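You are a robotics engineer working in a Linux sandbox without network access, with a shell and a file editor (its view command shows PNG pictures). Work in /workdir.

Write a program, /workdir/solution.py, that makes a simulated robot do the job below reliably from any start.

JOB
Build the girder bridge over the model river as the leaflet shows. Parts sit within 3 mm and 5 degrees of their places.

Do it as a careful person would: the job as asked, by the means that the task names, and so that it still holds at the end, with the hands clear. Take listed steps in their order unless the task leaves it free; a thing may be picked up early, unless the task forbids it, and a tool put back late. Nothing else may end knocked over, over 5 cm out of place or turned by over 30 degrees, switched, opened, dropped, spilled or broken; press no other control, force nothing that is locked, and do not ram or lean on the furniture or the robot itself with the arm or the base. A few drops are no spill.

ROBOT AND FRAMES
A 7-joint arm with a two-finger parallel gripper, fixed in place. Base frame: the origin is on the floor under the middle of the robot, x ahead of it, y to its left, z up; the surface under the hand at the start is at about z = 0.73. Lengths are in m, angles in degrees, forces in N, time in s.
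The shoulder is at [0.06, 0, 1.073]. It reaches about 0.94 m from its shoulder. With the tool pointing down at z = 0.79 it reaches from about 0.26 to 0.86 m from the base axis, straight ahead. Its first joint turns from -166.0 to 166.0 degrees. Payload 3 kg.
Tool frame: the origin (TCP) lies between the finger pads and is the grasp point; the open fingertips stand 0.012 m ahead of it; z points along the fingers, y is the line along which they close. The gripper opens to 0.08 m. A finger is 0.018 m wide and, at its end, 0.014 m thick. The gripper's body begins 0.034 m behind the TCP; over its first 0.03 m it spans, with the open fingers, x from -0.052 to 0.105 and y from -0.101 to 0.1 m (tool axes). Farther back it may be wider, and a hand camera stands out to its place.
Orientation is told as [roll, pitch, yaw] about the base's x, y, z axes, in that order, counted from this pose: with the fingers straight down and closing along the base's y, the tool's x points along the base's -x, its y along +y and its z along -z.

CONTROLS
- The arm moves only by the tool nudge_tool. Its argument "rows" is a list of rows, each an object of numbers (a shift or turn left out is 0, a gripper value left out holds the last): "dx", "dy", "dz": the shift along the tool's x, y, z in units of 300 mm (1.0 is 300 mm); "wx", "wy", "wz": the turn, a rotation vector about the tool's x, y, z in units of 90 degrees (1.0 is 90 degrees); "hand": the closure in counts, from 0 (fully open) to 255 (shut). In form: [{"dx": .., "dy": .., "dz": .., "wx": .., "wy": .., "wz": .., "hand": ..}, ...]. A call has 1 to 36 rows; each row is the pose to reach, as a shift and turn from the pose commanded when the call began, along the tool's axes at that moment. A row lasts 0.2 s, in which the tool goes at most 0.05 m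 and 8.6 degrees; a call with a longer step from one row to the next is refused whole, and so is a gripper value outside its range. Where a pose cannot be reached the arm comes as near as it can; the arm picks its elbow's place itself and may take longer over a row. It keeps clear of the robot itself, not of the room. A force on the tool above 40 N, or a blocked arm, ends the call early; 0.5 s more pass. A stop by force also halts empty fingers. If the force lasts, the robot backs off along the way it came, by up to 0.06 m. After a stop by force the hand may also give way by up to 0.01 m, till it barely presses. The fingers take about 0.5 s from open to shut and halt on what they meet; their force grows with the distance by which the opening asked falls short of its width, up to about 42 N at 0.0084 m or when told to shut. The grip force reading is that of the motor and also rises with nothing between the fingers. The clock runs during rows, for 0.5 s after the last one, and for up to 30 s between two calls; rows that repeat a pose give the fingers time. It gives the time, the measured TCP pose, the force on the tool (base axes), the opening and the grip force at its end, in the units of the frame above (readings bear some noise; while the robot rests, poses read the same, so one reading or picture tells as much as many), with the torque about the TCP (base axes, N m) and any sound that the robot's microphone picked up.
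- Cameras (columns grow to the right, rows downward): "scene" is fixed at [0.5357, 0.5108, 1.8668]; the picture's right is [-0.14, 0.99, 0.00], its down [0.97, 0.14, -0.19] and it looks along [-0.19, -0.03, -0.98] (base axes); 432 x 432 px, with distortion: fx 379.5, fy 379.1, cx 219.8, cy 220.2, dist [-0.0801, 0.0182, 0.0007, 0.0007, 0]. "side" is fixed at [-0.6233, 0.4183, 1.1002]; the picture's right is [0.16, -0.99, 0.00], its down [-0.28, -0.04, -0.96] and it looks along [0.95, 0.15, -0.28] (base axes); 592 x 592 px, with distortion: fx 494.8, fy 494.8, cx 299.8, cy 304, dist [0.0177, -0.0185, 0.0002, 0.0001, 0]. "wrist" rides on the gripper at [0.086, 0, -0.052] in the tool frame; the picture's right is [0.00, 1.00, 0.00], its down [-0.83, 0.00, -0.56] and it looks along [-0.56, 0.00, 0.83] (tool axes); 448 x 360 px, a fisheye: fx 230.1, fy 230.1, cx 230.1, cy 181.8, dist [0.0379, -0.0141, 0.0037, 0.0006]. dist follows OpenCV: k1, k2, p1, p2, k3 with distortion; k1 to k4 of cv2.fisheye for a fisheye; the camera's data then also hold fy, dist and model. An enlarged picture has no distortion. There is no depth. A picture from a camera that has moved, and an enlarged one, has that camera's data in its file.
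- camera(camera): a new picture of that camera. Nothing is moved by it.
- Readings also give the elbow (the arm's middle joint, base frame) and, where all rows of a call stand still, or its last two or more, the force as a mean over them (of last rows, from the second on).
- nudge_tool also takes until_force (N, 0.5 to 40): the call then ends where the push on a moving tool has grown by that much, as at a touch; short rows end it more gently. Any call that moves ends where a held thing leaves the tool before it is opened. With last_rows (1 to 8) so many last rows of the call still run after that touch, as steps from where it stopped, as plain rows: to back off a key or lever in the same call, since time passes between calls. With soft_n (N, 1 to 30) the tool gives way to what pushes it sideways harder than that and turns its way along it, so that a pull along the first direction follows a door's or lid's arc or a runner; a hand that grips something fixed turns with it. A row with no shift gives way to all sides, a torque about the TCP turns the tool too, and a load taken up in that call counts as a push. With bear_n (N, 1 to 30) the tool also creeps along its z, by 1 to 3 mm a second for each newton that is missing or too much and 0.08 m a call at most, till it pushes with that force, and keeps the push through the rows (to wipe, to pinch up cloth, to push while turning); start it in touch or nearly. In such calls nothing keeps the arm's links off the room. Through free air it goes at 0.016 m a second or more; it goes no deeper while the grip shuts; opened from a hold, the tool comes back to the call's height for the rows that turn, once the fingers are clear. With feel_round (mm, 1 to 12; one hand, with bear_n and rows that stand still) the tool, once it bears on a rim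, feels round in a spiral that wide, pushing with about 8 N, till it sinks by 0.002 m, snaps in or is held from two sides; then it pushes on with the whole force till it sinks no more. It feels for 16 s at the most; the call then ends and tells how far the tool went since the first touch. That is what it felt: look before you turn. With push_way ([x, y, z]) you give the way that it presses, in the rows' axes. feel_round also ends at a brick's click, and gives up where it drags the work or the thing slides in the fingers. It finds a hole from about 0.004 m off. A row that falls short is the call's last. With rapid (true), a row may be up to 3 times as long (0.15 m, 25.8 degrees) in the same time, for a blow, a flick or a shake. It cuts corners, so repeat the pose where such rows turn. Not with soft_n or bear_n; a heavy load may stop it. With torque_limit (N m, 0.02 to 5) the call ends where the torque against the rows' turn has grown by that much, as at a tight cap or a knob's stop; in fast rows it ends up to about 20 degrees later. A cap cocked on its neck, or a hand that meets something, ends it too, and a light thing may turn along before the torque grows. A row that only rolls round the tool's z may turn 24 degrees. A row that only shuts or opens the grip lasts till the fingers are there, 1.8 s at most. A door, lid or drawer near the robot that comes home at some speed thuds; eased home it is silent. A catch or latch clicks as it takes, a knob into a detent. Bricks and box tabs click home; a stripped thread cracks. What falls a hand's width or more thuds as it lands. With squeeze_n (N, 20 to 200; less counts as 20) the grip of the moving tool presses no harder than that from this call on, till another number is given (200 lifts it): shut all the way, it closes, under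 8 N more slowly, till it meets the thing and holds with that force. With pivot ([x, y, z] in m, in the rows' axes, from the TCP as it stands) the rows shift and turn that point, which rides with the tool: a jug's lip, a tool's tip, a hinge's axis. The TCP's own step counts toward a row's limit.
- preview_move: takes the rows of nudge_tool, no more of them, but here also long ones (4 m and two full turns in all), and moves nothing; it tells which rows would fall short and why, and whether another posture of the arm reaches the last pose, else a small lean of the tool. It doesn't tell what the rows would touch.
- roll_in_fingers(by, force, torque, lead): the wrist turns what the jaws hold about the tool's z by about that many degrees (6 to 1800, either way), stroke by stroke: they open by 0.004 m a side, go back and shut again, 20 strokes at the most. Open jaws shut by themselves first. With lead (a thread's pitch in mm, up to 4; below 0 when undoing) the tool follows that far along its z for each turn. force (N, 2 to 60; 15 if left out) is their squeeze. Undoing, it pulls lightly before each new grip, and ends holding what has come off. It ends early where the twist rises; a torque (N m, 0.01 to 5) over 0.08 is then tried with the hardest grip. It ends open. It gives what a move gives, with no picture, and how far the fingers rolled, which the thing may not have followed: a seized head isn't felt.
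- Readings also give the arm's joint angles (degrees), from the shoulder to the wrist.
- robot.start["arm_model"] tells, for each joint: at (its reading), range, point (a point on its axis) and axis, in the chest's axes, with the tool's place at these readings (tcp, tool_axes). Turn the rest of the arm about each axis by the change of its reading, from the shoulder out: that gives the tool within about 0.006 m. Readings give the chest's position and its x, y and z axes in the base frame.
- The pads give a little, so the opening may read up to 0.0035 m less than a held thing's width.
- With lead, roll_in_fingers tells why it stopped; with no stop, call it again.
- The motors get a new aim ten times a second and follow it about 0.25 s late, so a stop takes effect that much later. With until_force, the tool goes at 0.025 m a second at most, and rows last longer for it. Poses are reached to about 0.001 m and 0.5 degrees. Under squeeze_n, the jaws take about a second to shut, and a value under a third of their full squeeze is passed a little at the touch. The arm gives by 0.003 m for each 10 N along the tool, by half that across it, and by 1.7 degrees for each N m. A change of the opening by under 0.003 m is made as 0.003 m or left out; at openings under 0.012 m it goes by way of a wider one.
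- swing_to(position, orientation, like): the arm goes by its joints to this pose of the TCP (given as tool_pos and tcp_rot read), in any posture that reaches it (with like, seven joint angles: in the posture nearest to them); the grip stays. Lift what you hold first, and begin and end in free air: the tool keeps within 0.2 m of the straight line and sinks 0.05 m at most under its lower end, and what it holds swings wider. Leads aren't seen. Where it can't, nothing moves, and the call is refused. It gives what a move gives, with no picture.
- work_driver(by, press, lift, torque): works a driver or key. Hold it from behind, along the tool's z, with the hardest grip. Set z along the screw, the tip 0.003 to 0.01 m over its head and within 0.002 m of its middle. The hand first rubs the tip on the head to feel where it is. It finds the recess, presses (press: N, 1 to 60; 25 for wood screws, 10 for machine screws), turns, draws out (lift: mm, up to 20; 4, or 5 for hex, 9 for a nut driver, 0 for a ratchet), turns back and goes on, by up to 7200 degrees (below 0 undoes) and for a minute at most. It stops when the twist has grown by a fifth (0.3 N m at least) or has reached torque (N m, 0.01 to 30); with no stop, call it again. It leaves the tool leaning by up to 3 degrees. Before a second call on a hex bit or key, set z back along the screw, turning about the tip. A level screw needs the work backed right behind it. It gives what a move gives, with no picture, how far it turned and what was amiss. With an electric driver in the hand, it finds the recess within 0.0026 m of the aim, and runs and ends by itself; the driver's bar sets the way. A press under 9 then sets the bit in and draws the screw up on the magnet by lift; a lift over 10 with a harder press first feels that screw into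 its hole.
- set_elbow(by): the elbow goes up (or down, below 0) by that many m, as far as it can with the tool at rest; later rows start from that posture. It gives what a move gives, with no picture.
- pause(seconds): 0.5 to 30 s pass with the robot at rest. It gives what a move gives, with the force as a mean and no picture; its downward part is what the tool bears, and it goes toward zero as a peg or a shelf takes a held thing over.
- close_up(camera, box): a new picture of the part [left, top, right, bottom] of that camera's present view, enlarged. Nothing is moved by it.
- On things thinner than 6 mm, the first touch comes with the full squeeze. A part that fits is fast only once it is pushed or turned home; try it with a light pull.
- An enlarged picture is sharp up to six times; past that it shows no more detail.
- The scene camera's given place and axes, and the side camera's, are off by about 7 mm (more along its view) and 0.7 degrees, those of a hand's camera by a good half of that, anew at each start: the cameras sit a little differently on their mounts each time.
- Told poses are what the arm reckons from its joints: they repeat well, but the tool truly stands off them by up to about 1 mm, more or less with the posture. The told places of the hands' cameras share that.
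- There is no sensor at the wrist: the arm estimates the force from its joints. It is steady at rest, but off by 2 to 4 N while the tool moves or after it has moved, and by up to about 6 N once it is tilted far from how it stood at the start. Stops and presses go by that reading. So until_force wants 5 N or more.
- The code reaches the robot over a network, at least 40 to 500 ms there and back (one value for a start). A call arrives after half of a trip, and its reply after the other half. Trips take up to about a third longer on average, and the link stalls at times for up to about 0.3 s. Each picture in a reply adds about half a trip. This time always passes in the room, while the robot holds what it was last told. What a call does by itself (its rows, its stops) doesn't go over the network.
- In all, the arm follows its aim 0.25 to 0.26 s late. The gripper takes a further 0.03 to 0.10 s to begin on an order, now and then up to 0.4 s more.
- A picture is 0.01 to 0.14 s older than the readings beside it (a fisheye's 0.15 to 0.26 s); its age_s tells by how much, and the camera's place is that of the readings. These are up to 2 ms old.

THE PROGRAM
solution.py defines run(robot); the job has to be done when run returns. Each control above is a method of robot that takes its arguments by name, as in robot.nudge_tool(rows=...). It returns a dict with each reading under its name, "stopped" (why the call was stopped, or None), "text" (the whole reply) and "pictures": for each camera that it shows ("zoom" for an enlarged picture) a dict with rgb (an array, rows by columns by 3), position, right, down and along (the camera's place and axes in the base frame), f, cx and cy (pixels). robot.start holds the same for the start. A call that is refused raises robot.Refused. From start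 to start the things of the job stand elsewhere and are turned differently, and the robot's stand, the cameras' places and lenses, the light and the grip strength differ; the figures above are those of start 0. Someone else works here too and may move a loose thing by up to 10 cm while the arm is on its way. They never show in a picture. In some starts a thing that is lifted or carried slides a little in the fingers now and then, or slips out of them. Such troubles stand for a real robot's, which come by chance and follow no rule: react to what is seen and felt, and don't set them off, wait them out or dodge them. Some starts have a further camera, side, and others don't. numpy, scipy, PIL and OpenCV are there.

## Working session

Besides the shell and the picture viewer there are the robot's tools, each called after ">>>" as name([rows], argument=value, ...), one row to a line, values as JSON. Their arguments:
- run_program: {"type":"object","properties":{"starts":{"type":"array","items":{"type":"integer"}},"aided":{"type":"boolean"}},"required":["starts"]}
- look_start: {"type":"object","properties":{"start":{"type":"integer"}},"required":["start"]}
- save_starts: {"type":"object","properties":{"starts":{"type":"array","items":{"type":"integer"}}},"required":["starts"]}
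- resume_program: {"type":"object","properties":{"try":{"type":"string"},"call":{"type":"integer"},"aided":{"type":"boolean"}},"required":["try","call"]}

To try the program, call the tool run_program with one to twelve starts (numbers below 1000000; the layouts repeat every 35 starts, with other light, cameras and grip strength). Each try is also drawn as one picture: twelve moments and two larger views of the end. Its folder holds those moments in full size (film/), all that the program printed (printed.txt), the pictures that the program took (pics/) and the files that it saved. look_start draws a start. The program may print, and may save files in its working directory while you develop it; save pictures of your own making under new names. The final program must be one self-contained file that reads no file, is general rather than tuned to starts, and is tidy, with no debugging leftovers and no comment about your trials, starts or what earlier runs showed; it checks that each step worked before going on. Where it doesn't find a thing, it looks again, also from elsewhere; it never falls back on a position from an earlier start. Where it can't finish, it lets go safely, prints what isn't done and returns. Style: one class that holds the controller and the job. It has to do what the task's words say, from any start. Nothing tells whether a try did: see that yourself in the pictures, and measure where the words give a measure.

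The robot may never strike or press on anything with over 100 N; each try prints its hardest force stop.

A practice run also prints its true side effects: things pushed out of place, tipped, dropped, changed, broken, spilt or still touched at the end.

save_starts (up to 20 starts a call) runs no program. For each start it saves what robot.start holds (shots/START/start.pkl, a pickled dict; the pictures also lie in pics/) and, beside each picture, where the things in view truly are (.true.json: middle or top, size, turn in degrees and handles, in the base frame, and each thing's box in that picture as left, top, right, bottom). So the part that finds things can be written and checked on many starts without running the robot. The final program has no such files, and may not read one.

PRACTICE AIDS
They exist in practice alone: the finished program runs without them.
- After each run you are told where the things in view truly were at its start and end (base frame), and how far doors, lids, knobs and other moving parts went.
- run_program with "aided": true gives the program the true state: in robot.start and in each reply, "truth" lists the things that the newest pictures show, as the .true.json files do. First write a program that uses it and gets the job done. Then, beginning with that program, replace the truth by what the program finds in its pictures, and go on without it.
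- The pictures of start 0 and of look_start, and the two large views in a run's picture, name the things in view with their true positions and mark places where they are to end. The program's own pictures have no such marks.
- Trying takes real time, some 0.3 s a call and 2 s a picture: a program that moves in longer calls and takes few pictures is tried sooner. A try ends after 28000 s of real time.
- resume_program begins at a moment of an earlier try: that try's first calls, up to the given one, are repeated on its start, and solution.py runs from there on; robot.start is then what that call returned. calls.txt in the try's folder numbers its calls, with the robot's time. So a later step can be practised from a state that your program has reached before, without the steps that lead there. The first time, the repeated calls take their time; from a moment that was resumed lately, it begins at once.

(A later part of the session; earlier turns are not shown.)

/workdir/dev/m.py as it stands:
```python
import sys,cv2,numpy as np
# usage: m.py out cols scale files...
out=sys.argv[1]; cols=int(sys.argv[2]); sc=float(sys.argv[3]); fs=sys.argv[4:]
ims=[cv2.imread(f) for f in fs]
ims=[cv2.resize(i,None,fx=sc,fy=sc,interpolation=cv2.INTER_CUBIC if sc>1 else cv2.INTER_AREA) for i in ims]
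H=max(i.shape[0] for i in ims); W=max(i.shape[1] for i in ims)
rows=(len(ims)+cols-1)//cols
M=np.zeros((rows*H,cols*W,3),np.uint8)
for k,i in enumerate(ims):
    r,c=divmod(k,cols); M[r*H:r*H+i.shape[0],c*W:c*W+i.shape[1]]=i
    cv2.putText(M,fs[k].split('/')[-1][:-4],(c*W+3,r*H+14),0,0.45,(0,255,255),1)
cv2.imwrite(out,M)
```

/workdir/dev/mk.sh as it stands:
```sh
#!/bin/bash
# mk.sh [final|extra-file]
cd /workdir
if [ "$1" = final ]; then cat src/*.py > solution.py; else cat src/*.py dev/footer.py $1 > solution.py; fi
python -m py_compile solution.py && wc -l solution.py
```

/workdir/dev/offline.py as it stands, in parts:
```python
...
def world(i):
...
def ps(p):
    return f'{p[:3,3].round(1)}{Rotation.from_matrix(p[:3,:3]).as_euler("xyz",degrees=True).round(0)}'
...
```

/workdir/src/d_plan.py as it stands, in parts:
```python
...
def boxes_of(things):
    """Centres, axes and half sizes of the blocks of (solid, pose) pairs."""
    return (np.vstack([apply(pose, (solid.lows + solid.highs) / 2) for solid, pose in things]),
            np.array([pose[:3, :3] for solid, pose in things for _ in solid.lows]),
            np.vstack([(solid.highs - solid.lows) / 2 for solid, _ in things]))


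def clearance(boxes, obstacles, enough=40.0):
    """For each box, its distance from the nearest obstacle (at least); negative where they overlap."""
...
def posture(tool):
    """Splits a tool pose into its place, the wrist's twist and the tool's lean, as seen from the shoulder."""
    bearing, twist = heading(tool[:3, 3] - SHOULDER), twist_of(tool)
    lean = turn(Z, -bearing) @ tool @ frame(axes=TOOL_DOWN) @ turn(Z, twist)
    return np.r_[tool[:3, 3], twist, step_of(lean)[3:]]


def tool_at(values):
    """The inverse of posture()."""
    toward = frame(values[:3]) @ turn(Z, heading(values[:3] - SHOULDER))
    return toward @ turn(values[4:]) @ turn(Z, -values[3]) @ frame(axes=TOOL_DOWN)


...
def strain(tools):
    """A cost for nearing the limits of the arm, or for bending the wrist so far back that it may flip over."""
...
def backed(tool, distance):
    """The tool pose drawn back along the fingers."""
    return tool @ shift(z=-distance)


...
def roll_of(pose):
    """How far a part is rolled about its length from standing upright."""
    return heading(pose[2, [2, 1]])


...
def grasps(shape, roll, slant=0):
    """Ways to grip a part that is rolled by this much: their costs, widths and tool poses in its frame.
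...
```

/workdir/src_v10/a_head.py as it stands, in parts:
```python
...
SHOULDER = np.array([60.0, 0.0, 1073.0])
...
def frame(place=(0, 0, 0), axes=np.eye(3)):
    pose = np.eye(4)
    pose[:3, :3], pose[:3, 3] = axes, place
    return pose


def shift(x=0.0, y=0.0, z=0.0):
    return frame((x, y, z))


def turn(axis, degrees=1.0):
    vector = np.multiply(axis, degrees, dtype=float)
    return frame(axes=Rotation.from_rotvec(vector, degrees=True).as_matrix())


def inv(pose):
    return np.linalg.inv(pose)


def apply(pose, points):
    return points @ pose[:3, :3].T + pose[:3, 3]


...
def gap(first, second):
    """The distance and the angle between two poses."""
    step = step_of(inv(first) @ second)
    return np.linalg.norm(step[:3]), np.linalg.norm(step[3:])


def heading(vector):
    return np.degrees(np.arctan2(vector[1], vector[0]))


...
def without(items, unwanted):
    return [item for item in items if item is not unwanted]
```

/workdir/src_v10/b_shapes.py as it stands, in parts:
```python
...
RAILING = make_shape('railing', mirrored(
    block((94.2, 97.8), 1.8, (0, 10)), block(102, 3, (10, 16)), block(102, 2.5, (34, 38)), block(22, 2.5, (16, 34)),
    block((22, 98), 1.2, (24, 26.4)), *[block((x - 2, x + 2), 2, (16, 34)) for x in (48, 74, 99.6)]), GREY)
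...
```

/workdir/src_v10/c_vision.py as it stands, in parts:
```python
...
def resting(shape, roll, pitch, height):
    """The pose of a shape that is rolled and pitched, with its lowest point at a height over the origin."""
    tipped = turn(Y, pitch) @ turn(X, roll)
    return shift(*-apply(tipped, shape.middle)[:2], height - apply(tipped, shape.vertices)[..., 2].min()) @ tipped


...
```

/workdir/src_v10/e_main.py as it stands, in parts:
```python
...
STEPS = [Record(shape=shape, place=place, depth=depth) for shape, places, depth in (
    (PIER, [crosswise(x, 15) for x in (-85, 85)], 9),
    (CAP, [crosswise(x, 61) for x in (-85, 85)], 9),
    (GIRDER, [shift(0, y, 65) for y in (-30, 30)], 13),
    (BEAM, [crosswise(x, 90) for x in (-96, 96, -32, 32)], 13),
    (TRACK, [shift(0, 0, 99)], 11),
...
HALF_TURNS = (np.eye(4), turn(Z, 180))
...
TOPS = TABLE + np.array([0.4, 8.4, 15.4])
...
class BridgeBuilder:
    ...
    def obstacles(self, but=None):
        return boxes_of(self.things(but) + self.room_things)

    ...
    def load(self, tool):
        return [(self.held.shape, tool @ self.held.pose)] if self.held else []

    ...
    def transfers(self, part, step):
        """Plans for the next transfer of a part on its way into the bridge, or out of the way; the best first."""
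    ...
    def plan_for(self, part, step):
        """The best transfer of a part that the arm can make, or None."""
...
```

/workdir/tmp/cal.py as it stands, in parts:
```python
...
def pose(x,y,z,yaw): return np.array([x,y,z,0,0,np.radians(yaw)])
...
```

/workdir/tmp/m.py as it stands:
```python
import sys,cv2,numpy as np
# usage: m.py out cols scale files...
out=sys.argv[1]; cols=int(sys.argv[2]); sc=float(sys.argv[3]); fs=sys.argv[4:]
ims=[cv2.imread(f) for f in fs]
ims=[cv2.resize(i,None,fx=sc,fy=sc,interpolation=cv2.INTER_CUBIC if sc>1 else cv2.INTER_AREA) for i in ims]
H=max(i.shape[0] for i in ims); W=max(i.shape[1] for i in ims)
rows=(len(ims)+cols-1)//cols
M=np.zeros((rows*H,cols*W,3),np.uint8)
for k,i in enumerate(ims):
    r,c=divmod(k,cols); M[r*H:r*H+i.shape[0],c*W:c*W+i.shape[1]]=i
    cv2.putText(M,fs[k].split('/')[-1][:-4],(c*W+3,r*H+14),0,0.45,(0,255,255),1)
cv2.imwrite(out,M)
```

```bash
cd /workdir; cd runs/043_start2002/pics; ls *.png | sed -n '125,200p' | tr '\n' ' '; cd /workdir; F=$(ls runs/043_start2002/pics/*_zoom.png | sed -n '140,163p'); python dev/m.py tmp/a.png 6 0.6 $F
```

```text
402_zoom.png 406_zoom.png 409_zoom.png 413_zoom.png 416_zoom.png 421_zoom.png 424_zoom.png 431_zoom.png 434_zoom.png 438_zoom.png 441_zoom.png 447_zoom.png 450_zoom.png 456_zoom.png 458_zoom.png 463_zoom.png 466_zoom.png 470_zoom.png 474_zoom.png 477_zoom.png 480_zoom.png 486_zoom.png 488_zoom.png 495_zoom.png 498_zoom.png 503_zoom.png 505_zoom.png 511_zoom.png 512_zoom.png 515_zoom.png 516_zoom.png 518_zoom.png 519_zoom.png 522_zoom.png 524_zoom.png 527_zoom.png 530_zoom.png 538_zoom.png 540_zoom.png 546_zoom.png 548_zoom.png 557_zoom.png 561_zoom.png 566_zoom.png 569_zoom.png 574_zoom.png 576_zoom.png 586_zoom.png 588_zoom.png 603_zoom.png 606_zoom.png 610_zoom.png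 612_zoom.png 620_zoom.png 622_zoom.png 633_zoom.png 636_zoom.png 640_zoom.png 643_zoom.png 646_zoom.png 649_zoom.png 653_zoom.png 655_zoom.png 663_zoom.png 665_zoom.png 675_zoom.png 677_zoom.png 681_zoom.png 683_zoom.png 699_zoom.png 702_zoom.png 707_zoom.png 709_zoom.png 715_zoom.png 717_zoom.png 726_zoom.png 
```

View /workdir/tmp/a.png

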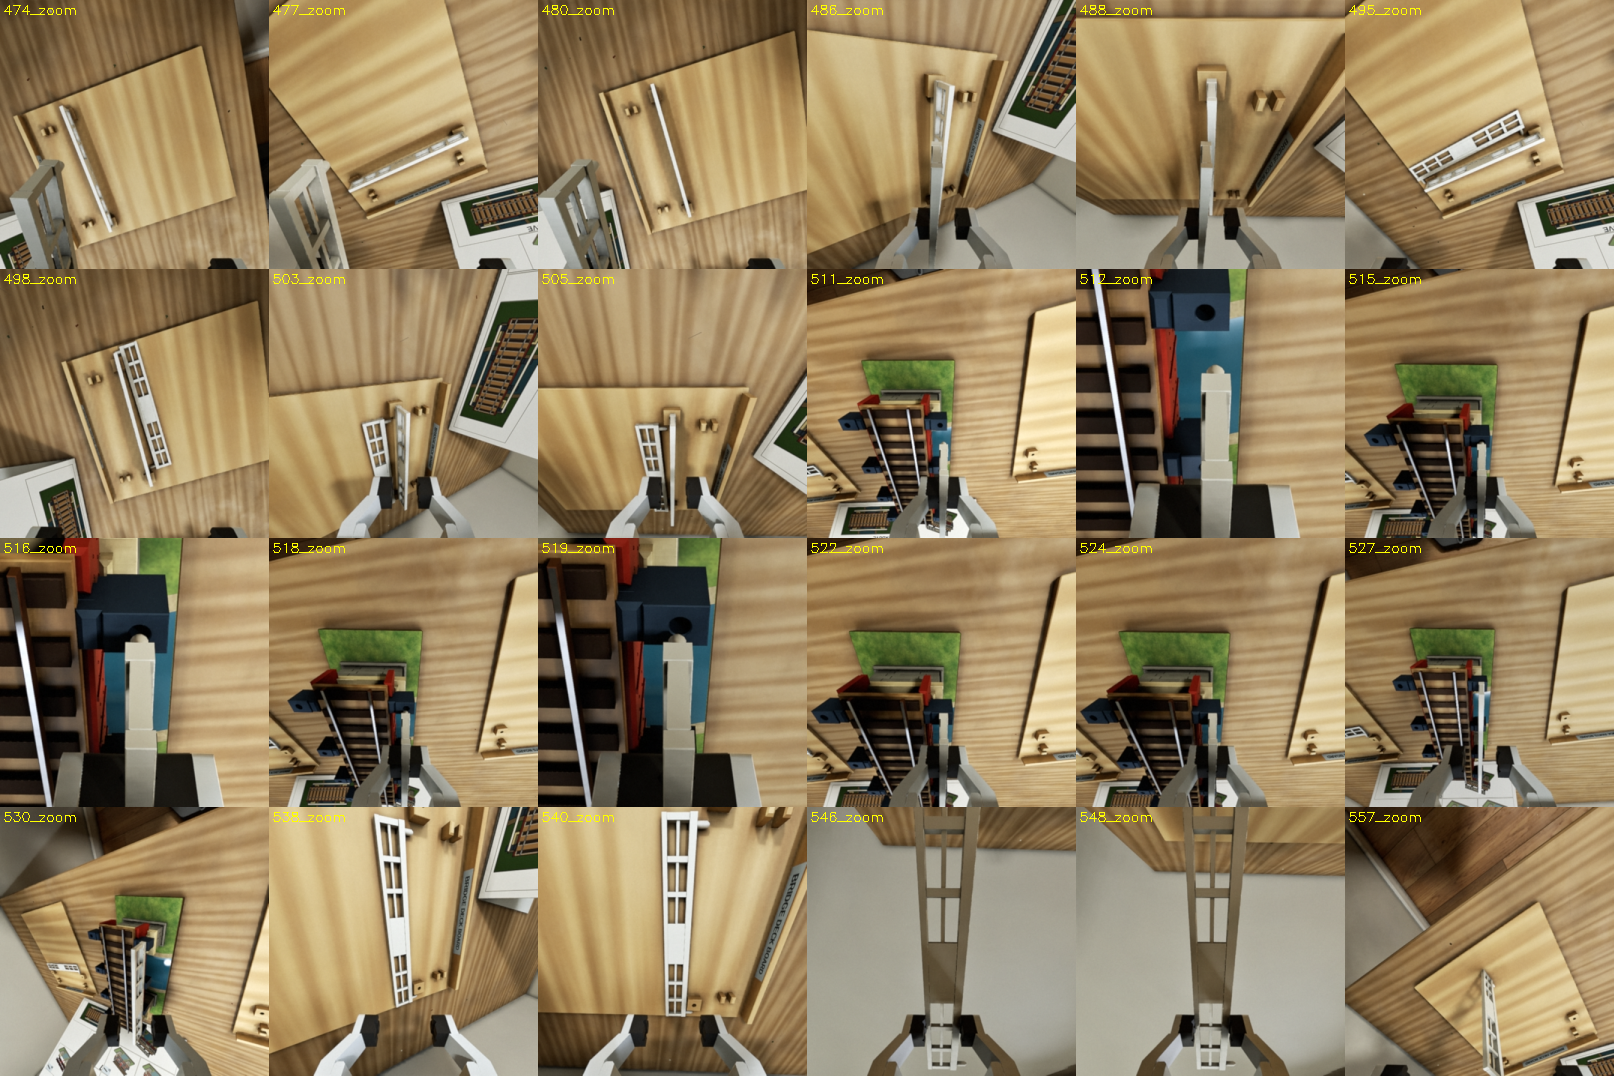

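```bash
cd /workdir; ls runs/043_start2002/pics/*_zoom.png | sed -n '163,260p' | xargs -n1 basename | cut -c1-3 | tr '\n' ' '; F=$(ls runs/043_start2002/pics/*_zoom.png | sed -n '163,260p' | awk 'NR<=12 || NR%5==0' | head -30); python dev/m.py tmp/a.png 6 0.6 $F; tail -3 runs/043_start2002/calls.txt
```

```text
557 561 566 569 574 576 586 588 603 606 610 612 620 622 633 636 640 643 646 649 653 655 663 665 675 677 681 683 699 702 707 709 715 717 726 729 735 738 743 745 749 751 766 769 776 778 784 785 787 788 797 802 807 809 813 815 828 831 835 837 843 845 852 854 863 865 869 871 884 887 892 894 900 902 911 913 918 921 925 927 932 934 948 951 956 958 963 965 971 973 981 983 989 992 997 1029 1913.6 s close_up
1030 1920.8 s nudge_tool
1031 1921.5 s nudge_tool
```

View /workdir/tmp/a.png

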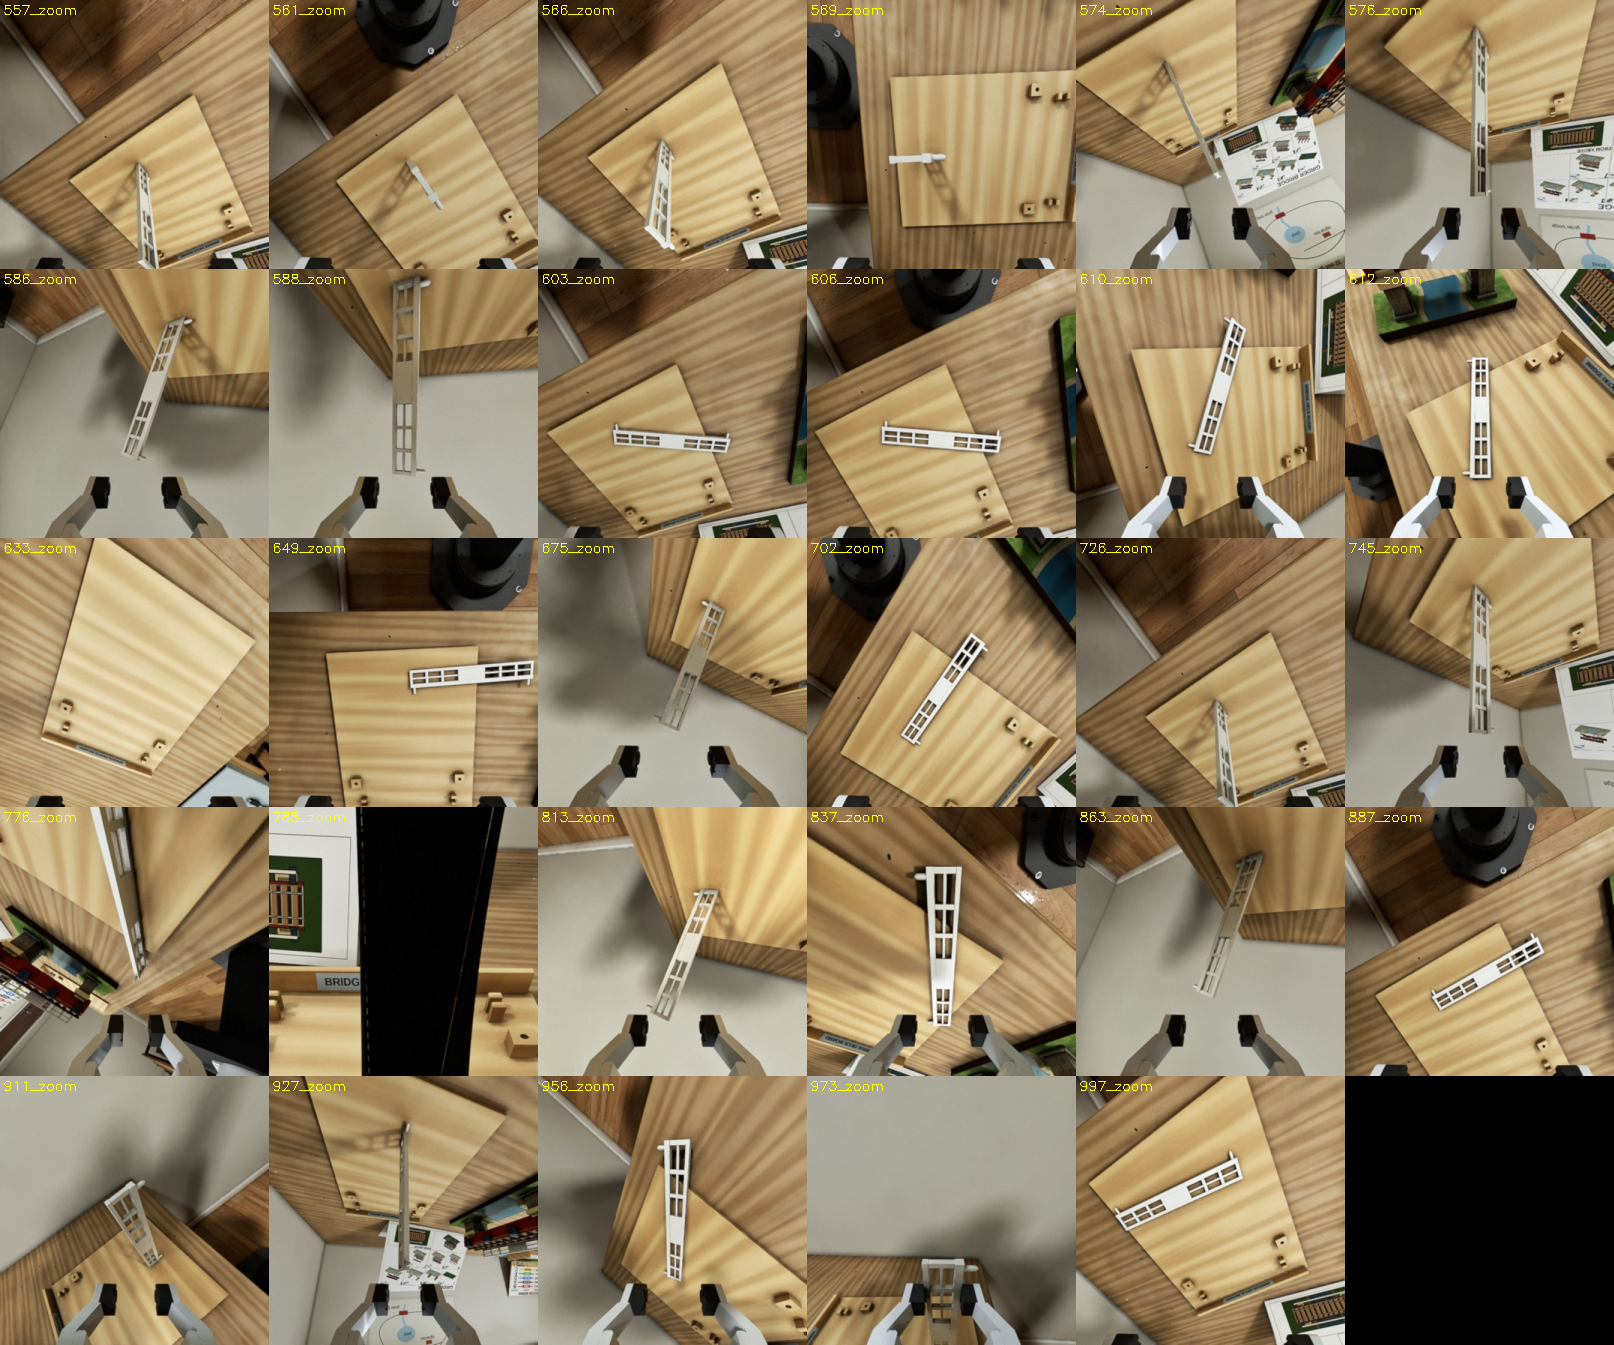

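```bash
cd /workdir; dev/mk.sh final; cat > tmp/o7.py <<'E'
import sys; sys.path.insert(0,'/workdir/dev')
from offline import *
def scene(i, which):
    b=world(i)
    b.built=[s for k,s in enumerate(STEPS) if k!=which]; b.pending=[STEPS[which]]
    b.loose=[]
    return b
i=int(sys.argv[1])
for which in (13,14)[:0] or (len(STEPS)-2,len(STEPS)-1):
    b=scene(i,which); step=b.pending[0]
    print('base',ps(b.base),'boards',[ps(p) for p in b.boards])
    r=min(b.boards,key=lambda p:heading(p[:3,3]-SHOULDER))
    part=Record(shape=RAILING,pose=r@shift(0,40,8)@resting(RAILING,90,0,0),score=.7); b.loose=[part]
    for n in range(3):
        plans=b.transfers(part,step)
        print([(round(p.cost,1),'direct' if p.step else 'rough' if p.rough else 'berth') for p in plans[:6]])
        if not plans: break
        p=plans[0]; pick,drop=part.pose@p.grasp,p.goal@p.grasp
        print(' grasp',ps(p.grasp),'goal',ps(p.goal),'strain',strain(pick).round(1),strain(drop).round(1),strain(backed(pick,55)).round(1),strain(backed(drop,55)).round(1), 'pick', posture(pick).round(), 'drop', posture(drop).round())
        if p.step: break
        part.pose=p.goal; b.tool=drop
E
python tmp/o7.py 7; python - <<'E'
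import json,sys,numpy as np
for n in (557,561,566,569,574,576,586,588):
    j=json.load(open(f'/workdir/runs/043_start2002/pics/{n}_zoom.json')); print(n,np.round(j['position'],3),np.round(j['along'],2))
E
sed -n 550,604p runs/043_start2002/calls.txt | tr '\n' ';'
```

```text
1642 solution.py
base [496. 460. 730.][   0.    0. -144.] boards ['[258.4 674.8 730. ][  0.   0. -42.]', '[729.9 213.2 730. ][  0.   0. -43.]']
[(np.float64(37.6), 'berth'), (np.float64(38.0), 'berth'), (np.float64(38.9), 'berth')]
 grasp [-56.   13.3  24. ][90. -0. 45.] goal [697.2 256.6 840.4][-167.   90.    0.] strain 0.0 1.4 0.0 0.3 pick [ 713.  277.  754. -114.  -41.  -18.    0.] drop [671. 249. 896. -55.  37. -26.  -0.]
[(np.float64(16.3), 'berth'), (np.float64(16.3), 'berth'), (np.float64(16.5), 'berth'), (np.float64(16.6), 'berth'), (np.float64(16.8), 'berth'), (np.float64(16.9), 'berth')]
 grasp [-28.    0.   34.5][170.  40. 180.] goal [307.9 729.8 739. ][  0.   0. 138.] strain 4.5 0.0 3.7 0.0 pick [ 664.  264.  868. -139.  -39.  -33.   -0.] drop [329. 711. 773. -72.  41.  -4.   0.]
[(np.float64(1.3), 'direct'), (np.float64(1.7), 'direct'), (np.float64(1.8), 'direct'), (np.float64(1.9), 'direct')]
 grasp [-42.    0.   31.5][180.   0. 180.] goal [469.5 496.4 830. ][ 0.  0. 36.] strain 0.0 0.0 0.0 0.0 pick [339. 702. 770. -70.   0.   0.   0.] drop [436. 472. 862.  15.   0.   0.  -0.]
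base [496. 460. 730.][   0.    0. -144.] boards ['[258.4 674.8 730. ][  0.   0. -42.]', '[729.9 213.2 730. ][  0.   0. -43.]']
[(np.float64(inf), 'berth'), (np.float64(inf), 'berth'), (np.float64(inf), 'berth'), (np.float64(inf), 'berth'), (np.float64(inf), 'berth'), (np.float64(inf), 'berth')]
 grasp [-70.   10.5  24. ][-90.   0. 180.] goal [648.7 126.1 840.4][-47.  90.   0.] strain 0.1 119.8 0.1 120.6 pick [703. 287. 752.  67.   0.   0.  -0.] drop [ 657.  151.  910. -123.  -76.  -49.    0.]
[(np.float64(21.9), 'rough'), (np.float64(22.4), 'rough'), (np.float64(22.7), 'rough'), (np.float64(23.0), 'rough'), (np.float64(23.3), 'rough'), (np.float64(23.5), 'rough')]
 grasp [-14.    4.7  40.6][-146.   26. -164.] goal [780.4 267.3 739. ][  0.   0. 137.] strain 0.0 0.0 2.0 0.0 pick [673. 159. 854. -62. -53.  28.  -0.] drop [ 787.  254.  780. -126.   40.   -9.   -0.]
[(np.float64(1.7), 'direct'), (np.float64(2.1), 'direct'), (np.float64(2.2), 'direct')]
 grasp [42.   0.  31.5][180.   0.   0.] goal [522.5 423.6 830. ][   0.    0. -144.] strain 0.0 0.0 0.0 0.0 pick [750. 296. 770.  66.   0.   0.  -0.] drop [488. 399. 862.   7.   0.   0.   0.]
557 [0.525 0.099 1.044] [ 0.56  0.12 -0.82]
561 [0.65  0.126 1.071] [ 0.23  0.05 -0.97]
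566 [0.557 0.129 1.045] [ 0.56  0.14 -0.82]
569 [0.681 0.159 1.07 ] [ 0.16 -0.16 -0.98]
574 [0.558 0.041 0.98 ] [ 0.71  0.63 -0.31]
576 [0.54  0.103 0.939] [ 0.93  0.3  -0.19]
586 [0.634 0.308 0.928] [ 0.17 -0.98 -0.08]
588 [0.589 0.262 0.889] [ 0.54 -0.84  0.07]
550 1023.6 s nudge_tool;551 1023.8 s close_up;552 1023.9 s preview_move;553 1026.1 s nudge_tool;554 1026.2 s close_up;555 1028.9 s preview_move;556 1029.0 s preview_move;557 1032.8 s nudge_tool;558 1033.0 s close_up;559 1037.5 s nudge_tool;560 1037.5 s close_up;561 1039.1 s nudge_tool;562 1041.5 s nudge_tool;563 1042.6 s nudge_tool;564 1044.0 s nudge_tool;565 1050.5 s nudge_tool;566 1055.9 s nudge_tool;567 1058.4 s nudge_tool;568 1058.5 s close_up;569 1061.0 s nudge_tool;570 1061.1 s close_up;571 1063.4 s nudge_tool;572 1064.6 s nudge_tool;573 1065.8 s nudge_tool;574 1067.4 s nudge_tool;575 1074.6 s nudge_tool;576 1075.4 s nudge_tool;577 1075.5 s preview_move;578 1081.2 s nudge_tool;579 1083.9 s nudge_tool;580 1084.0 s close_up;581 1084.2 s preview_move;582 1088.4 s nudge_tool;583 1088.4 s close_up;584 1088.9 s preview_move;585 1094.3 s nudge_tool;586 1095.3 s nudge_tool;587 1095.5 s close_up;588 1095.7 s preview_move;589 1099.9 s nudge_tool;590 1100.0 s close_up;591 1104.3 s preview_move;592 1108.7 s nudge_tool;593 1108.8 s close_up;594 1109.0 s preview_move;595 1111.4 s nudge_tool;596 1111.4 s close_up;597 1114.5 s preview_move;598 1114.6 s preview_move;599 1118.6 s nudge_tool;600 1118.7 s close_up;601 1120.9 s nudge_tool;602 1121.0 s close_up;603 1122.6 s nudge_tool;604 1124.9 s nudge_tool;<sys>:0: UserWarning: Gimbal lock detected. Setting third angle to zero since it is not possible to uniquely determine all angles.
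```

```bash
cd /workdir; nproc; free -g | head -2; cat dev/vis.py | head -30; ls dev tmp | head -120 | tr '\n' ' '; cat dev/drops.py
```

```text
2
               total        used        free      shared  buff/cache   available
Mem:               3           0           3           0           0           3
import sys,pickle,cv2,numpy as np,time,glob
def load(*parts):
    g={}
    exec(compile(''.join(open(f).read() for f in sorted(glob.glob('/workdir/src/*.py')) if not parts or f.split('/')[-1][0] in parts),'bridge','exec'),g)
    mv=g['make_view']
    def make_view(pic,*a): v=mv(pic,*a); v.rgb=pic['rgb']; return v
    g['make_view']=make_view; np.set_printoptions(suppress=True,linewidth=200,precision=2); return g
def draw(G,view,things,scale=2,others=(),gam=1.0):
    im=cv2.resize((255*(view.rgb/255.)**gam).astype(np.uint8)[:,:,::-1],None,fx=scale,fy=scale,interpolation=cv2.INTER_CUBIC)
    for t in things:
        shape,pose=t[:2]; col=t[3] if len(t)>3 else (0,255,0)
        idx=G['visible_edges'](view,shape,pose,others)
        uv=(G['project'](view,G['apply'](pose,shape.points[idx]))[0]+.5)*scale-.5
        for u in uv: cv2.circle(im,(int(round(u[0]*8)),int(round(u[1]*8))),6,col,-1,cv2.LINE_AA,3)
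        if len(t)>2 and len(uv): cv2.putText(im,t[2],tuple(int(v) for v in uv.mean(0)),0,.45,(255,0,255),1,cv2.LINE_AA)
    return im
def tile(ims,cols,out):
    H=max(i.shape[0] for i in ims); W=max(i.shape[1] for i in ims); M=np.zeros(((len(ims)+cols-1)//cols*H,cols*W,3),np.uint8)
    for k,i in enumerate(ims): r,c=divmod(k,cols); M[r*H:r*H+i.shape[0],c*W:c*W+i.shape[1]]=i
    cv2.imwrite(out,M)
dev: L.sh drops.py drops2.py ed.py err.py exp_hold.py explib.py fine.py flip.py footer.py hist.py hist2.py holds.py light.py m.py mc.py meas.py mk.sh ms.py offline.py res.py resume.py rh.py slides.py solution_043.py sum.py surv.py sw2.py sw3.py sway.py tints.py tr.py truth.py unused.py vis.py walls.py  tmp: a.png b.png b1.py c.png c1.py c2.py c_014_start72.pkl c_014_start82.pkl cal.py cal1.pkl det.pkl e1.py e2.py e3.py e4.py e5.py e6.py flip.py g1.py h1.py h10.py h11.py h12.py h13.py h2.py h3.py h4.py h5.py h6.py h7.py h8.py h9.py holds.pkl l1.py l2.py l3.py l4.py lean.py lean2.py m.py m_scene0.png m_scene1.png m_scene2.png mem.py mkset.py mont.py o0 o1 o1.txt o2 o2.txt o7.py p.py p1.py p3.py p4.py plans_after.txt plans_after2.txt plans_before.txt r1.py r2.py room.py s1.py s1.txt s1_a.pkl s1_b.pkl s2.py s2.txt s3.py s4.py s5.py slot.py slot2.py spread.py surv_new.txt sw280.txt sw283.txt sw289.txt sw304.txt sw307.txt sw311.txt 
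# ======== practice: deliberate drops ========
_rng = np.random.default_rng(int(1e4 * abs(_tm.time() % 10)))
_DROPPED = set(); _P = 0.45
_go = BridgeBuilder.go
def _drop_go(b, poses, opening=None):
    names = [_sys._getframe(k).f_code.co_name for k in range(1, 5)]
    n = len(b.built)
    if b.held and 'travel' in names and 'build_in' in names and n not in _DROPPED:
        _DROPPED.add(n)
        if _rng.random() < _P * (1.6 if b.held.shape.name in HOLDERS else 1):
            k = int(_rng.integers(1, len(poses) + 1)); name = b.held.shape.name
            pre = poses[:max(k - 6, 0)]
            if pre: b.follow(pre)
            seq = poses[len(pre):k + 2]; rows = rows_of(b.tool, seq); rows[max(len(rows) - 3, 0)]['hand'] = 255 * (1 - (b.opening + 10) / 80)
            b.held = None; b.note(b.robot.nudge_tool(rows=rows)); b.focus = b.tool
            _say('** DROP', name, k, len(poses)); raise RuntimeError(f'drop {name}')
    return _go(b, poses, opening)
BridgeBuilder.go = _drop_go
```

```bash
cd /workdir; cat > dev/fallen.py <<'E'
"""offline: a girder or railing lies flat somewhere on its way; does the chain of plans reach the bridge?"""
import sys,warnings; warnings.simplefilter('ignore'); sys.path.insert(0,'/workdir/dev')
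import os; os.environ['OMP_NUM_THREADS']=os.environ['OPENBLAS_NUM_THREADS']='1'
from offline import *
def case(i,which,seed):
    rng=np.random.default_rng([i,which,seed]); b=world(i); step=STEPS[which]
    b.built=STEPS[:which]; b.pending=STEPS[which:]
    for s in b.built:
        c=[p for p in b.loose if p.shape is s.shape]
        if c: b.loose=without(b.loose,max(c,key=lambda part: part.pose[2, 2] - gap(part.pose, b.base @ s.place)[0] / 2000))
    c=[p for p in b.loose if p.shape is step.shape]; part=min(c,key=lambda p:gap(p.pose,b.base@step.place)[0]); origin=part.pose
    for _ in range(300):
        share=rng.uniform(0,.8); spot=origin[:3,3]*(1-share)+b.base[:3,3]*share+rng.normal(0,20,3)
        for level in TOPS[:2]:
            pose=shift(*spot[:2])@turn(Z,heading(origin[:3,0])+rng.normal(0,20))@resting(step.shape,rng.choice([90,-90]),0,level)
            if clearance(boxes_of([(step.shape,pose)]),b.obstacles(part)).min()>0.1: break
        else: continue
        if level==TOPS[1] and not any((abs(apply(inv(q),apply(pose,step.shape.middle)))[:2]<(120,150)).all() for q in b.boards): continue
        break
    else: return None
    part.pose=pose; b.tool=tool_at(np.r_[spot[:2],950,0,0,0,0]); return b,part,step,rng
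def chain(b,part,step,rng):
    out=[]
    for n in range(6):
        plan=b.plan_for(part,step)
        if not plan: return False,out+['none']
        pick,drop=part.pose@plan.grasp,plan.goal@plan.grasp
        s=max(strain(t) for t in (pick,drop,backed(pick,55),backed(drop,55)))
        kind='D' if plan.step else 'r' if plan.rough else 'e' if abs(plan.goal[2,0])>.9 else 'h'
        out.append(f'{kind}{plan.cost:.0f}'+(f'(s{s:.0f})' if s>3 else ''))
        if s>50: return False,out
        if plan.step: return True,out
        b.tool=drop; part.pose=plan.goal
        if kind=='e': m=frame(apply(part.pose,part.shape.middle)); part.pose=m@shift(*rng.normal(0,2,2))@turn(Z,rng.normal(0,2))@inv(m)@part.pose
    return False,out
if __name__=='__main__':
    for i in range(int(sys.argv[1]),35,int(sys.argv[2])):
        for which in (4,5,11,12):
            c=case(i,which,int(sys.argv[3]) if sys.argv[3:] else 0); t0=time.time()
            if c: ok,out=chain(*c); print(i,which,'ok ' if ok else 'BAD',' '.join(out),f'{time.time()-t0:.0f}s',flush=True)
E
python - <<'E'
import sys; sys.path.insert(0,'/workdir/dev')
from offline import *
print([(k,s.shape.name) for k,s in enumerate(STEPS)])
E
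(timeout 570 python dev/fallen.py 0 2 > tmp/f0.txt 2>&1 &) ; timeout 570 python dev/fallen.py 1 2 > tmp/f1.txt 2>&1; sleep 3; cat tmp/f0.txt tmp/f1.txt | sort -n -k1 -k2 | awk '{printf "%s | ", $0} NR%4==0{print ""}'
```

```text
[(0, 'pier'), (1, 'pier'), (2, 'cap'), (3, 'cap'), (4, 'girder'), (5, 'girder'), (6, 'cross beam'), (7, 'cross beam'), (8, 'cross beam'), (9, 'cross beam'), (10, 'track'), (11, 'railing'), (12, 'railing')]
0 5 ok  e17 D2 7s | 0 11 ok  e16 D5 17s | 0 12 ok  r10 e17 D4 31s | 1 4 ok  r12 e23(s5) D7 33s | 
1 11 ok  r10 e21 D6 16s | 1 12 ok  e23(s4) D9 9s | 2 5 ok  r12 e28(s4) D4 8s | 2 11 ok  e30 D13 4s | 
2 12 ok  e26 D12(s3) 4s | 3 11 ok  e25 D9(s3) 8s | 3 12 ok  e22 D6 8s | 4 5 ok  r12 e20 D6 33s | 
4 11 ok  e22 D7(s3) 7s | 4 12 ok  e24(s5) D9(s4) 8s | 5 5 ok  r11 e22 D10(s4) 38s | 5 11 ok  e17 D4 12s | 
5 12 ok  e18 D4 8s | 6 11 ok  r10 e16 D5 13s | 6 12 ok  e17 D5 17s | 7 4 BAD einf(s123) 3s | 
7 5 BAD einf(s121) 4s | 7 11 ok  e32 h16(s4) D1 3s | 7 12 BAD einf(s116) 2s | 8 11 ok  e16 D4 19s | 
8 12 ok  e16 D4 9s | 9 11 BAD r10 r10 r10 r10 r10 r10 27s | 9 12 BAD r11 r10 r10 r10 r10 r10 29s | 10 11 ok  e16 D4 17s | 
10 12 ok  e16 D4 9s | 11 11 ok  e19 D8 10s | 11 12 ok  e23 D8(s4) 6s | 12 4 ok  r12 e16 D3 36s | 
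12 11 ok  e18 D8 12s | 12 12 ok  e21 D9 9s | 13 5 ok  e18 D5 12s | 13 11 ok  e19 D9 10s | 
13 12 ok  e18 D6 16s | 14 4 ok  r11 e17 D6 16s | 14 11 ok  e18 D7 13s | 14 12 ok  e18 D7 12s | 
15 11 ok  e16 D4 17s | 15 12 ok  e15 D4 8s | 16 5 ok  e18 D4 15s | 16 11 ok  e17 D5 9s | 
16 12 ok  e17 D5 17s | 17 11 ok  r10 e20 D6 17s | 17 12 ok  e21(s4) D7 8s | 18 4 ok  r10 r10 e17 D4 59s | 
18 11 ok  e23 D10 7s | 18 12 ok  e20 D5 8s | 19 4 ok  r11 e15 D3 31s | 19 5 ok  e17 D3 12s | 
19 11 ok  e19 D5 9s | 19 12 ok  e18 D5 11s | 20 11 ok  e15 D4 16s | 20 12 ok  r10 e15 D4 33s | 
21 11 ok  e17 D4 15s | 21 12 ok  r11 e15 D4 29s | 22 4 ok  r12 e22 D8 39s | 22 11 ok  e21 D5 5s | 
22 12 ok  e18 D5 10s | 23 5 ok  r12 e26 D9(s5) 13s | 23 11 ok  e31 h12 D1 3s | 23 12 BAD r11 r10 r10 r10 r10 e30 18s | 
24 5 BAD einf(s120) 6s | 24 11 BAD einf(s113) 2s | 24 12 BAD einf(s120) 2s | 25 5 ok  e27 D12 15s | 
25 11 ok  e17 D5 5s | 25 12 ok  e17 D4 6s | 26 5 ok  e30 D17 11s | 26 11 ok  e18 D7 4s | 
26 12 ok  e23 D8 5s | 27 11 ok  e16 D4 18s | 27 12 ok  e15 D4 5s | 29 5 ok  e18 D6 7s | 
29 11 ok  e20 D5 9s | 29 12 ok  e20 D5 10s | 31 5 ok  r14 e17 D5 23s | 31 11 ok  e20(s5) D5 9s | 
```

```bash
cd /workdir; cat > tmp/x1.py <<'E'
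import sys; sys.path.insert(0,'/workdir/dev')
from fallen import *
for i,which in [(7,4),(7,12),(9,11),(23,12),(24,5),(24,12)]:
    b,part,step,rng=case(i,which,0); shape=part.shape
    print('==',i,which,'base',ps(b.base),'boards',[ps(p) for p in b.boards],'part',ps(part.pose))
    goals=[b.base@step.place@h for h in HALF_TURNS]; holders=b.berths(part,[(0,0)])
    lying=part.pose; upright=grasps(shape,0); flat=grasps(shape,90*round(roll_of(lying)/90)); obstacles=b.obstacles(part)
    spots=[(f'b{k} {x} {y}',board@shift(x,y,8)) for k,board in enumerate(b.boards) for x in (-70,0,70) for y in (-100,-50)]
    ends=[apply(board,-115*Y) for board in b.boards]
    spots+=[(f'line {s}',frame(ends[0]*(1-s)+ends[1]*s)) for s in (.25,.37,.5,.63,.75)]
    for name,spot in spots:
        berths=[spot@turn(Z,a)@resting(shape,0,p,.4) for a in range(0,360,30) for p in (90,-90)]
        berths=[q for q in berths if clearance(boxes_of([(shape,shift(z=12)@q)]),obstacles).min()>11]
        on=[];ho=[]
        for part.pose in berths:
            on.append(min((p.cost for p in b.plans(part,goals,upright)),default=99)); ho.append(min((p.cost for p in b.plans(part,holders,upright)),default=99))
        part.pose=lying
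        if not berths: continue
        best=[min((p.cost for p in b.plans(part,berths,flat,np.add(e,3))),default=999) for e in (on,np.minimum(on,ho))]
        print(f'  {name:12} r={np.linalg.norm((spot[:3,3]-SHOULDER)[:2]):.0f} n={len(berths)} onward {min(on):.0f} holder {min(ho):.0f} total {best[0]:.0f} {best[1]:.0f}',flush=True)
E
timeout 570 python tmp/x1.py
```

```text
== 7 4 base [496. 460. 730.][   0.    0. -144.] boards ['[258.4 674.8 730. ][  0.   0. -42.]', '[729.9 213.2 730. ][  0.   0. -43.]'] part [303.3 642.1 741.4][-90.   0. -21.]
  b0 -70 -100  r=652 n=24 onward 2 holder 8 total 23 23
  b0 -70 -50   r=694 n=24 onward 2 holder 8 total 22 22
  b0 0 -100    r=615 n=24 onward 2 holder 8 total 23 23
  b0 0 -50     r=659 n=24 onward 2 holder 8 total 22 22
  b0 70 -100   r=583 n=24 onward 2 holder 8 total 23 23
  b1 -70 -100  r=582 n=16 onward 2 holder 8 total 23 23
  b1 -70 -50   r=626 n=24 onward 2 holder 8 total 23 23
  b1 0 -100    r=618 n=12 onward 3 holder 9 total 999 26
  b1 0 -50     r=660 n=12 onward 4 holder 9 total 999 25
  b1 70 -100   r=659 n=24 onward 2 holder 8 total 22 22
  b1 70 -50    r=699 n=24 onward 3 holder 8 total 22 22
  line 0.25    r=531 n=24 onward 3 holder 8 total 21 21
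  line 0.63    r=514 n=24 onward 2 holder 8 total 18 18
  line 0.75    r=533 n=24 onward 2 holder 8 total 19 19
== 7 12 base [496. 460. 730.][   0.    0. -144.] boards ['[258.4 674.8 730. ][  0.   0. -42.]', '[729.9 213.2 730. ][  0.   0. -43.]'] part [715.7 311.9 741.4][ 90.   0. -40.]
  b0 -70 -100  r=652 n=24 onward 6 holder 4 total 999 28
  b0 -70 -50   r=694 n=24 onward 6 holder 4 total 999 25
  b0 0 -100    r=615 n=24 onward 6 holder 4 total 999 999
  b0 0 -50     r=659 n=24 onward 6 holder 4 total 999 27
  b0 70 -100   r=583 n=24 onward 6 holder 4 total 24 20
  b0 70 -50    r=629 n=24 onward 6 holder 4 total 999 999
  b1 -70 -100  r=582 n=24 onward 6 holder 4 total 23 21
  b1 -70 -50   r=626 n=24 onward 6 holder 4 total 999 999
  b1 0 -100    r=618 n=24 onward 6 holder 4 total 999 999
  b1 0 -50     r=660 n=24 onward 6 holder 4 total 999 28
  b1 70 -100   r=659 n=24 onward 6 holder 4 total 999 28
  b1 70 -50    r=699 n=24 onward 6 holder 4 total 29 25
  line 0.25    r=531 n=24 onward 6 holder 4 total 23 18
  line 0.63    r=514 n=24 onward 6 holder 4 total 19 16
  line 0.75    r=533 n=24 onward 6 holder 4 total 19 16
== 9 11 base [482. 413. 730.][ 0.  0. 57.] boards ['[268.4 661.8 730. ][  0.   0. -42.]', '[701.6 230.4 730. ][  0.   0. -46.]'] part [690.4 322.8 741.4][ 90.   0. -60.]
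  b0 -70 -100  r=641 n=24 onward 7 holder 4 total 28 25
  b0 -70 -50   r=683 n=24 onward 7 holder 4 total 27 24
  b0 0 -100    r=604 n=24 onward 7 holder 4 total 25 23
  b0 0 -50     r=649 n=24 onward 7 holder 4 total 27 25
  b0 70 -100   r=574 n=24 onward 6 holder 4 total 22 19
  b0 70 -50    r=621 n=24 onward 6 holder 4 total 28 26
  b1 -70 -100  r=562 n=24 onward 6 holder 4 total 20 17
  b1 -70 -50   r=609 n=24 onward 6 holder 4 total 27 23
  b1 0 -100    r=592 n=24 onward 7 holder 4 total 23 21
  b1 0 -50     r=636 n=24 onward 7 holder 4 total 31 26
  b1 70 -100   r=628 n=24 onward 7 holder 4 total 999 999
  b1 70 -50    r=670 n=24 onward 7 holder 4 total 999 28
  line 0.25    r=527 n=12 onward 7 holder 5 total 21 17
  line 0.37    r=509 n=24 onward 6 holder 4 total 20 17
  line 0.75    r=520 n=10 onward 7 holder 5 total 19 17
== 23 12 base [446. 489. 730.][ 0.  0. 42.] boards ['[230.8 705.4 730. ][  0.   0. -48.]', '[673.1 268.4 730. ][  0.   0. -50.]'] part [296.3 652.2 741.4][-90.   0. -52.]
  b0 -70 -100  r=692 n=24 onward 6 holder 4 total 999 999
  b0 -70 -50   r=729 n=24 onward 6 holder 4 total 999 999
  b0 0 -100    r=646 n=24 onward 6 holder 4 total 999 999
  b0 0 -50     r=685 n=24 onward 6 holder 4 total 999 32
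  b0 70 -100   r=604 n=24 onward 6 holder 4 total 999 999
  b0 70 -50    r=646 n=24 onward 6 holder 4 total 999 999
  b1 -70 -100  r=555 n=24 onward 6 holder 4 total 22 19
  b1 -70 -50   r=604 n=24 onward 6 holder 4 total 999 999
  b1 0 -100    r=574 n=24 onward 6 holder 4 total 26 24
  b1 0 -50     r=622 n=24 onward 6 holder 4 total 999 999
  b1 70 -100   r=601 n=24 onward 6 holder 4 total 999 999
  b1 70 -50    r=646 n=24 onward 6 holder 4 total 999 999
  line 0.25    r=555 n=16 onward 6 holder 4 total 999 999
  line 0.63    r=507 n=6 onward 8 holder 5 total 24 21
  line 0.75    r=514 n=16 onward 6 holder 4 total 24 21
== 24 5 base [557. 380. 730.][ 0.  0. 50.] boards ['[254. 667. 730.][  0.   0. -45.]', '[745.9 208.2 730. ][  0.   0. -43.]'] part [476.6 596.5 733.4][90.  0.  3.]
  b0 -70 -100  r=650 n=24 onward 1 holder 3 total 999 21
  b0 -70 -50   r=690 n=24 onward 1 holder 3 total 28 20
  b0 0 -100    r=609 n=24 onward 1 holder 3 total 999 21
  b0 0 -50     r=651 n=24 onward 1 holder 3 total 999 20
  b0 70 -50    r=618 n=24 onward 1 holder 3 total 999 21
  b1 0 -100    r=632 n=12 onward 3 holder 4 total 999 24
  b1 0 -50     r=674 n=12 onward 3 holder 4 total 999 23
  b1 70 -100   r=675 n=24 onward 1 holder 3 total 999 21
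```

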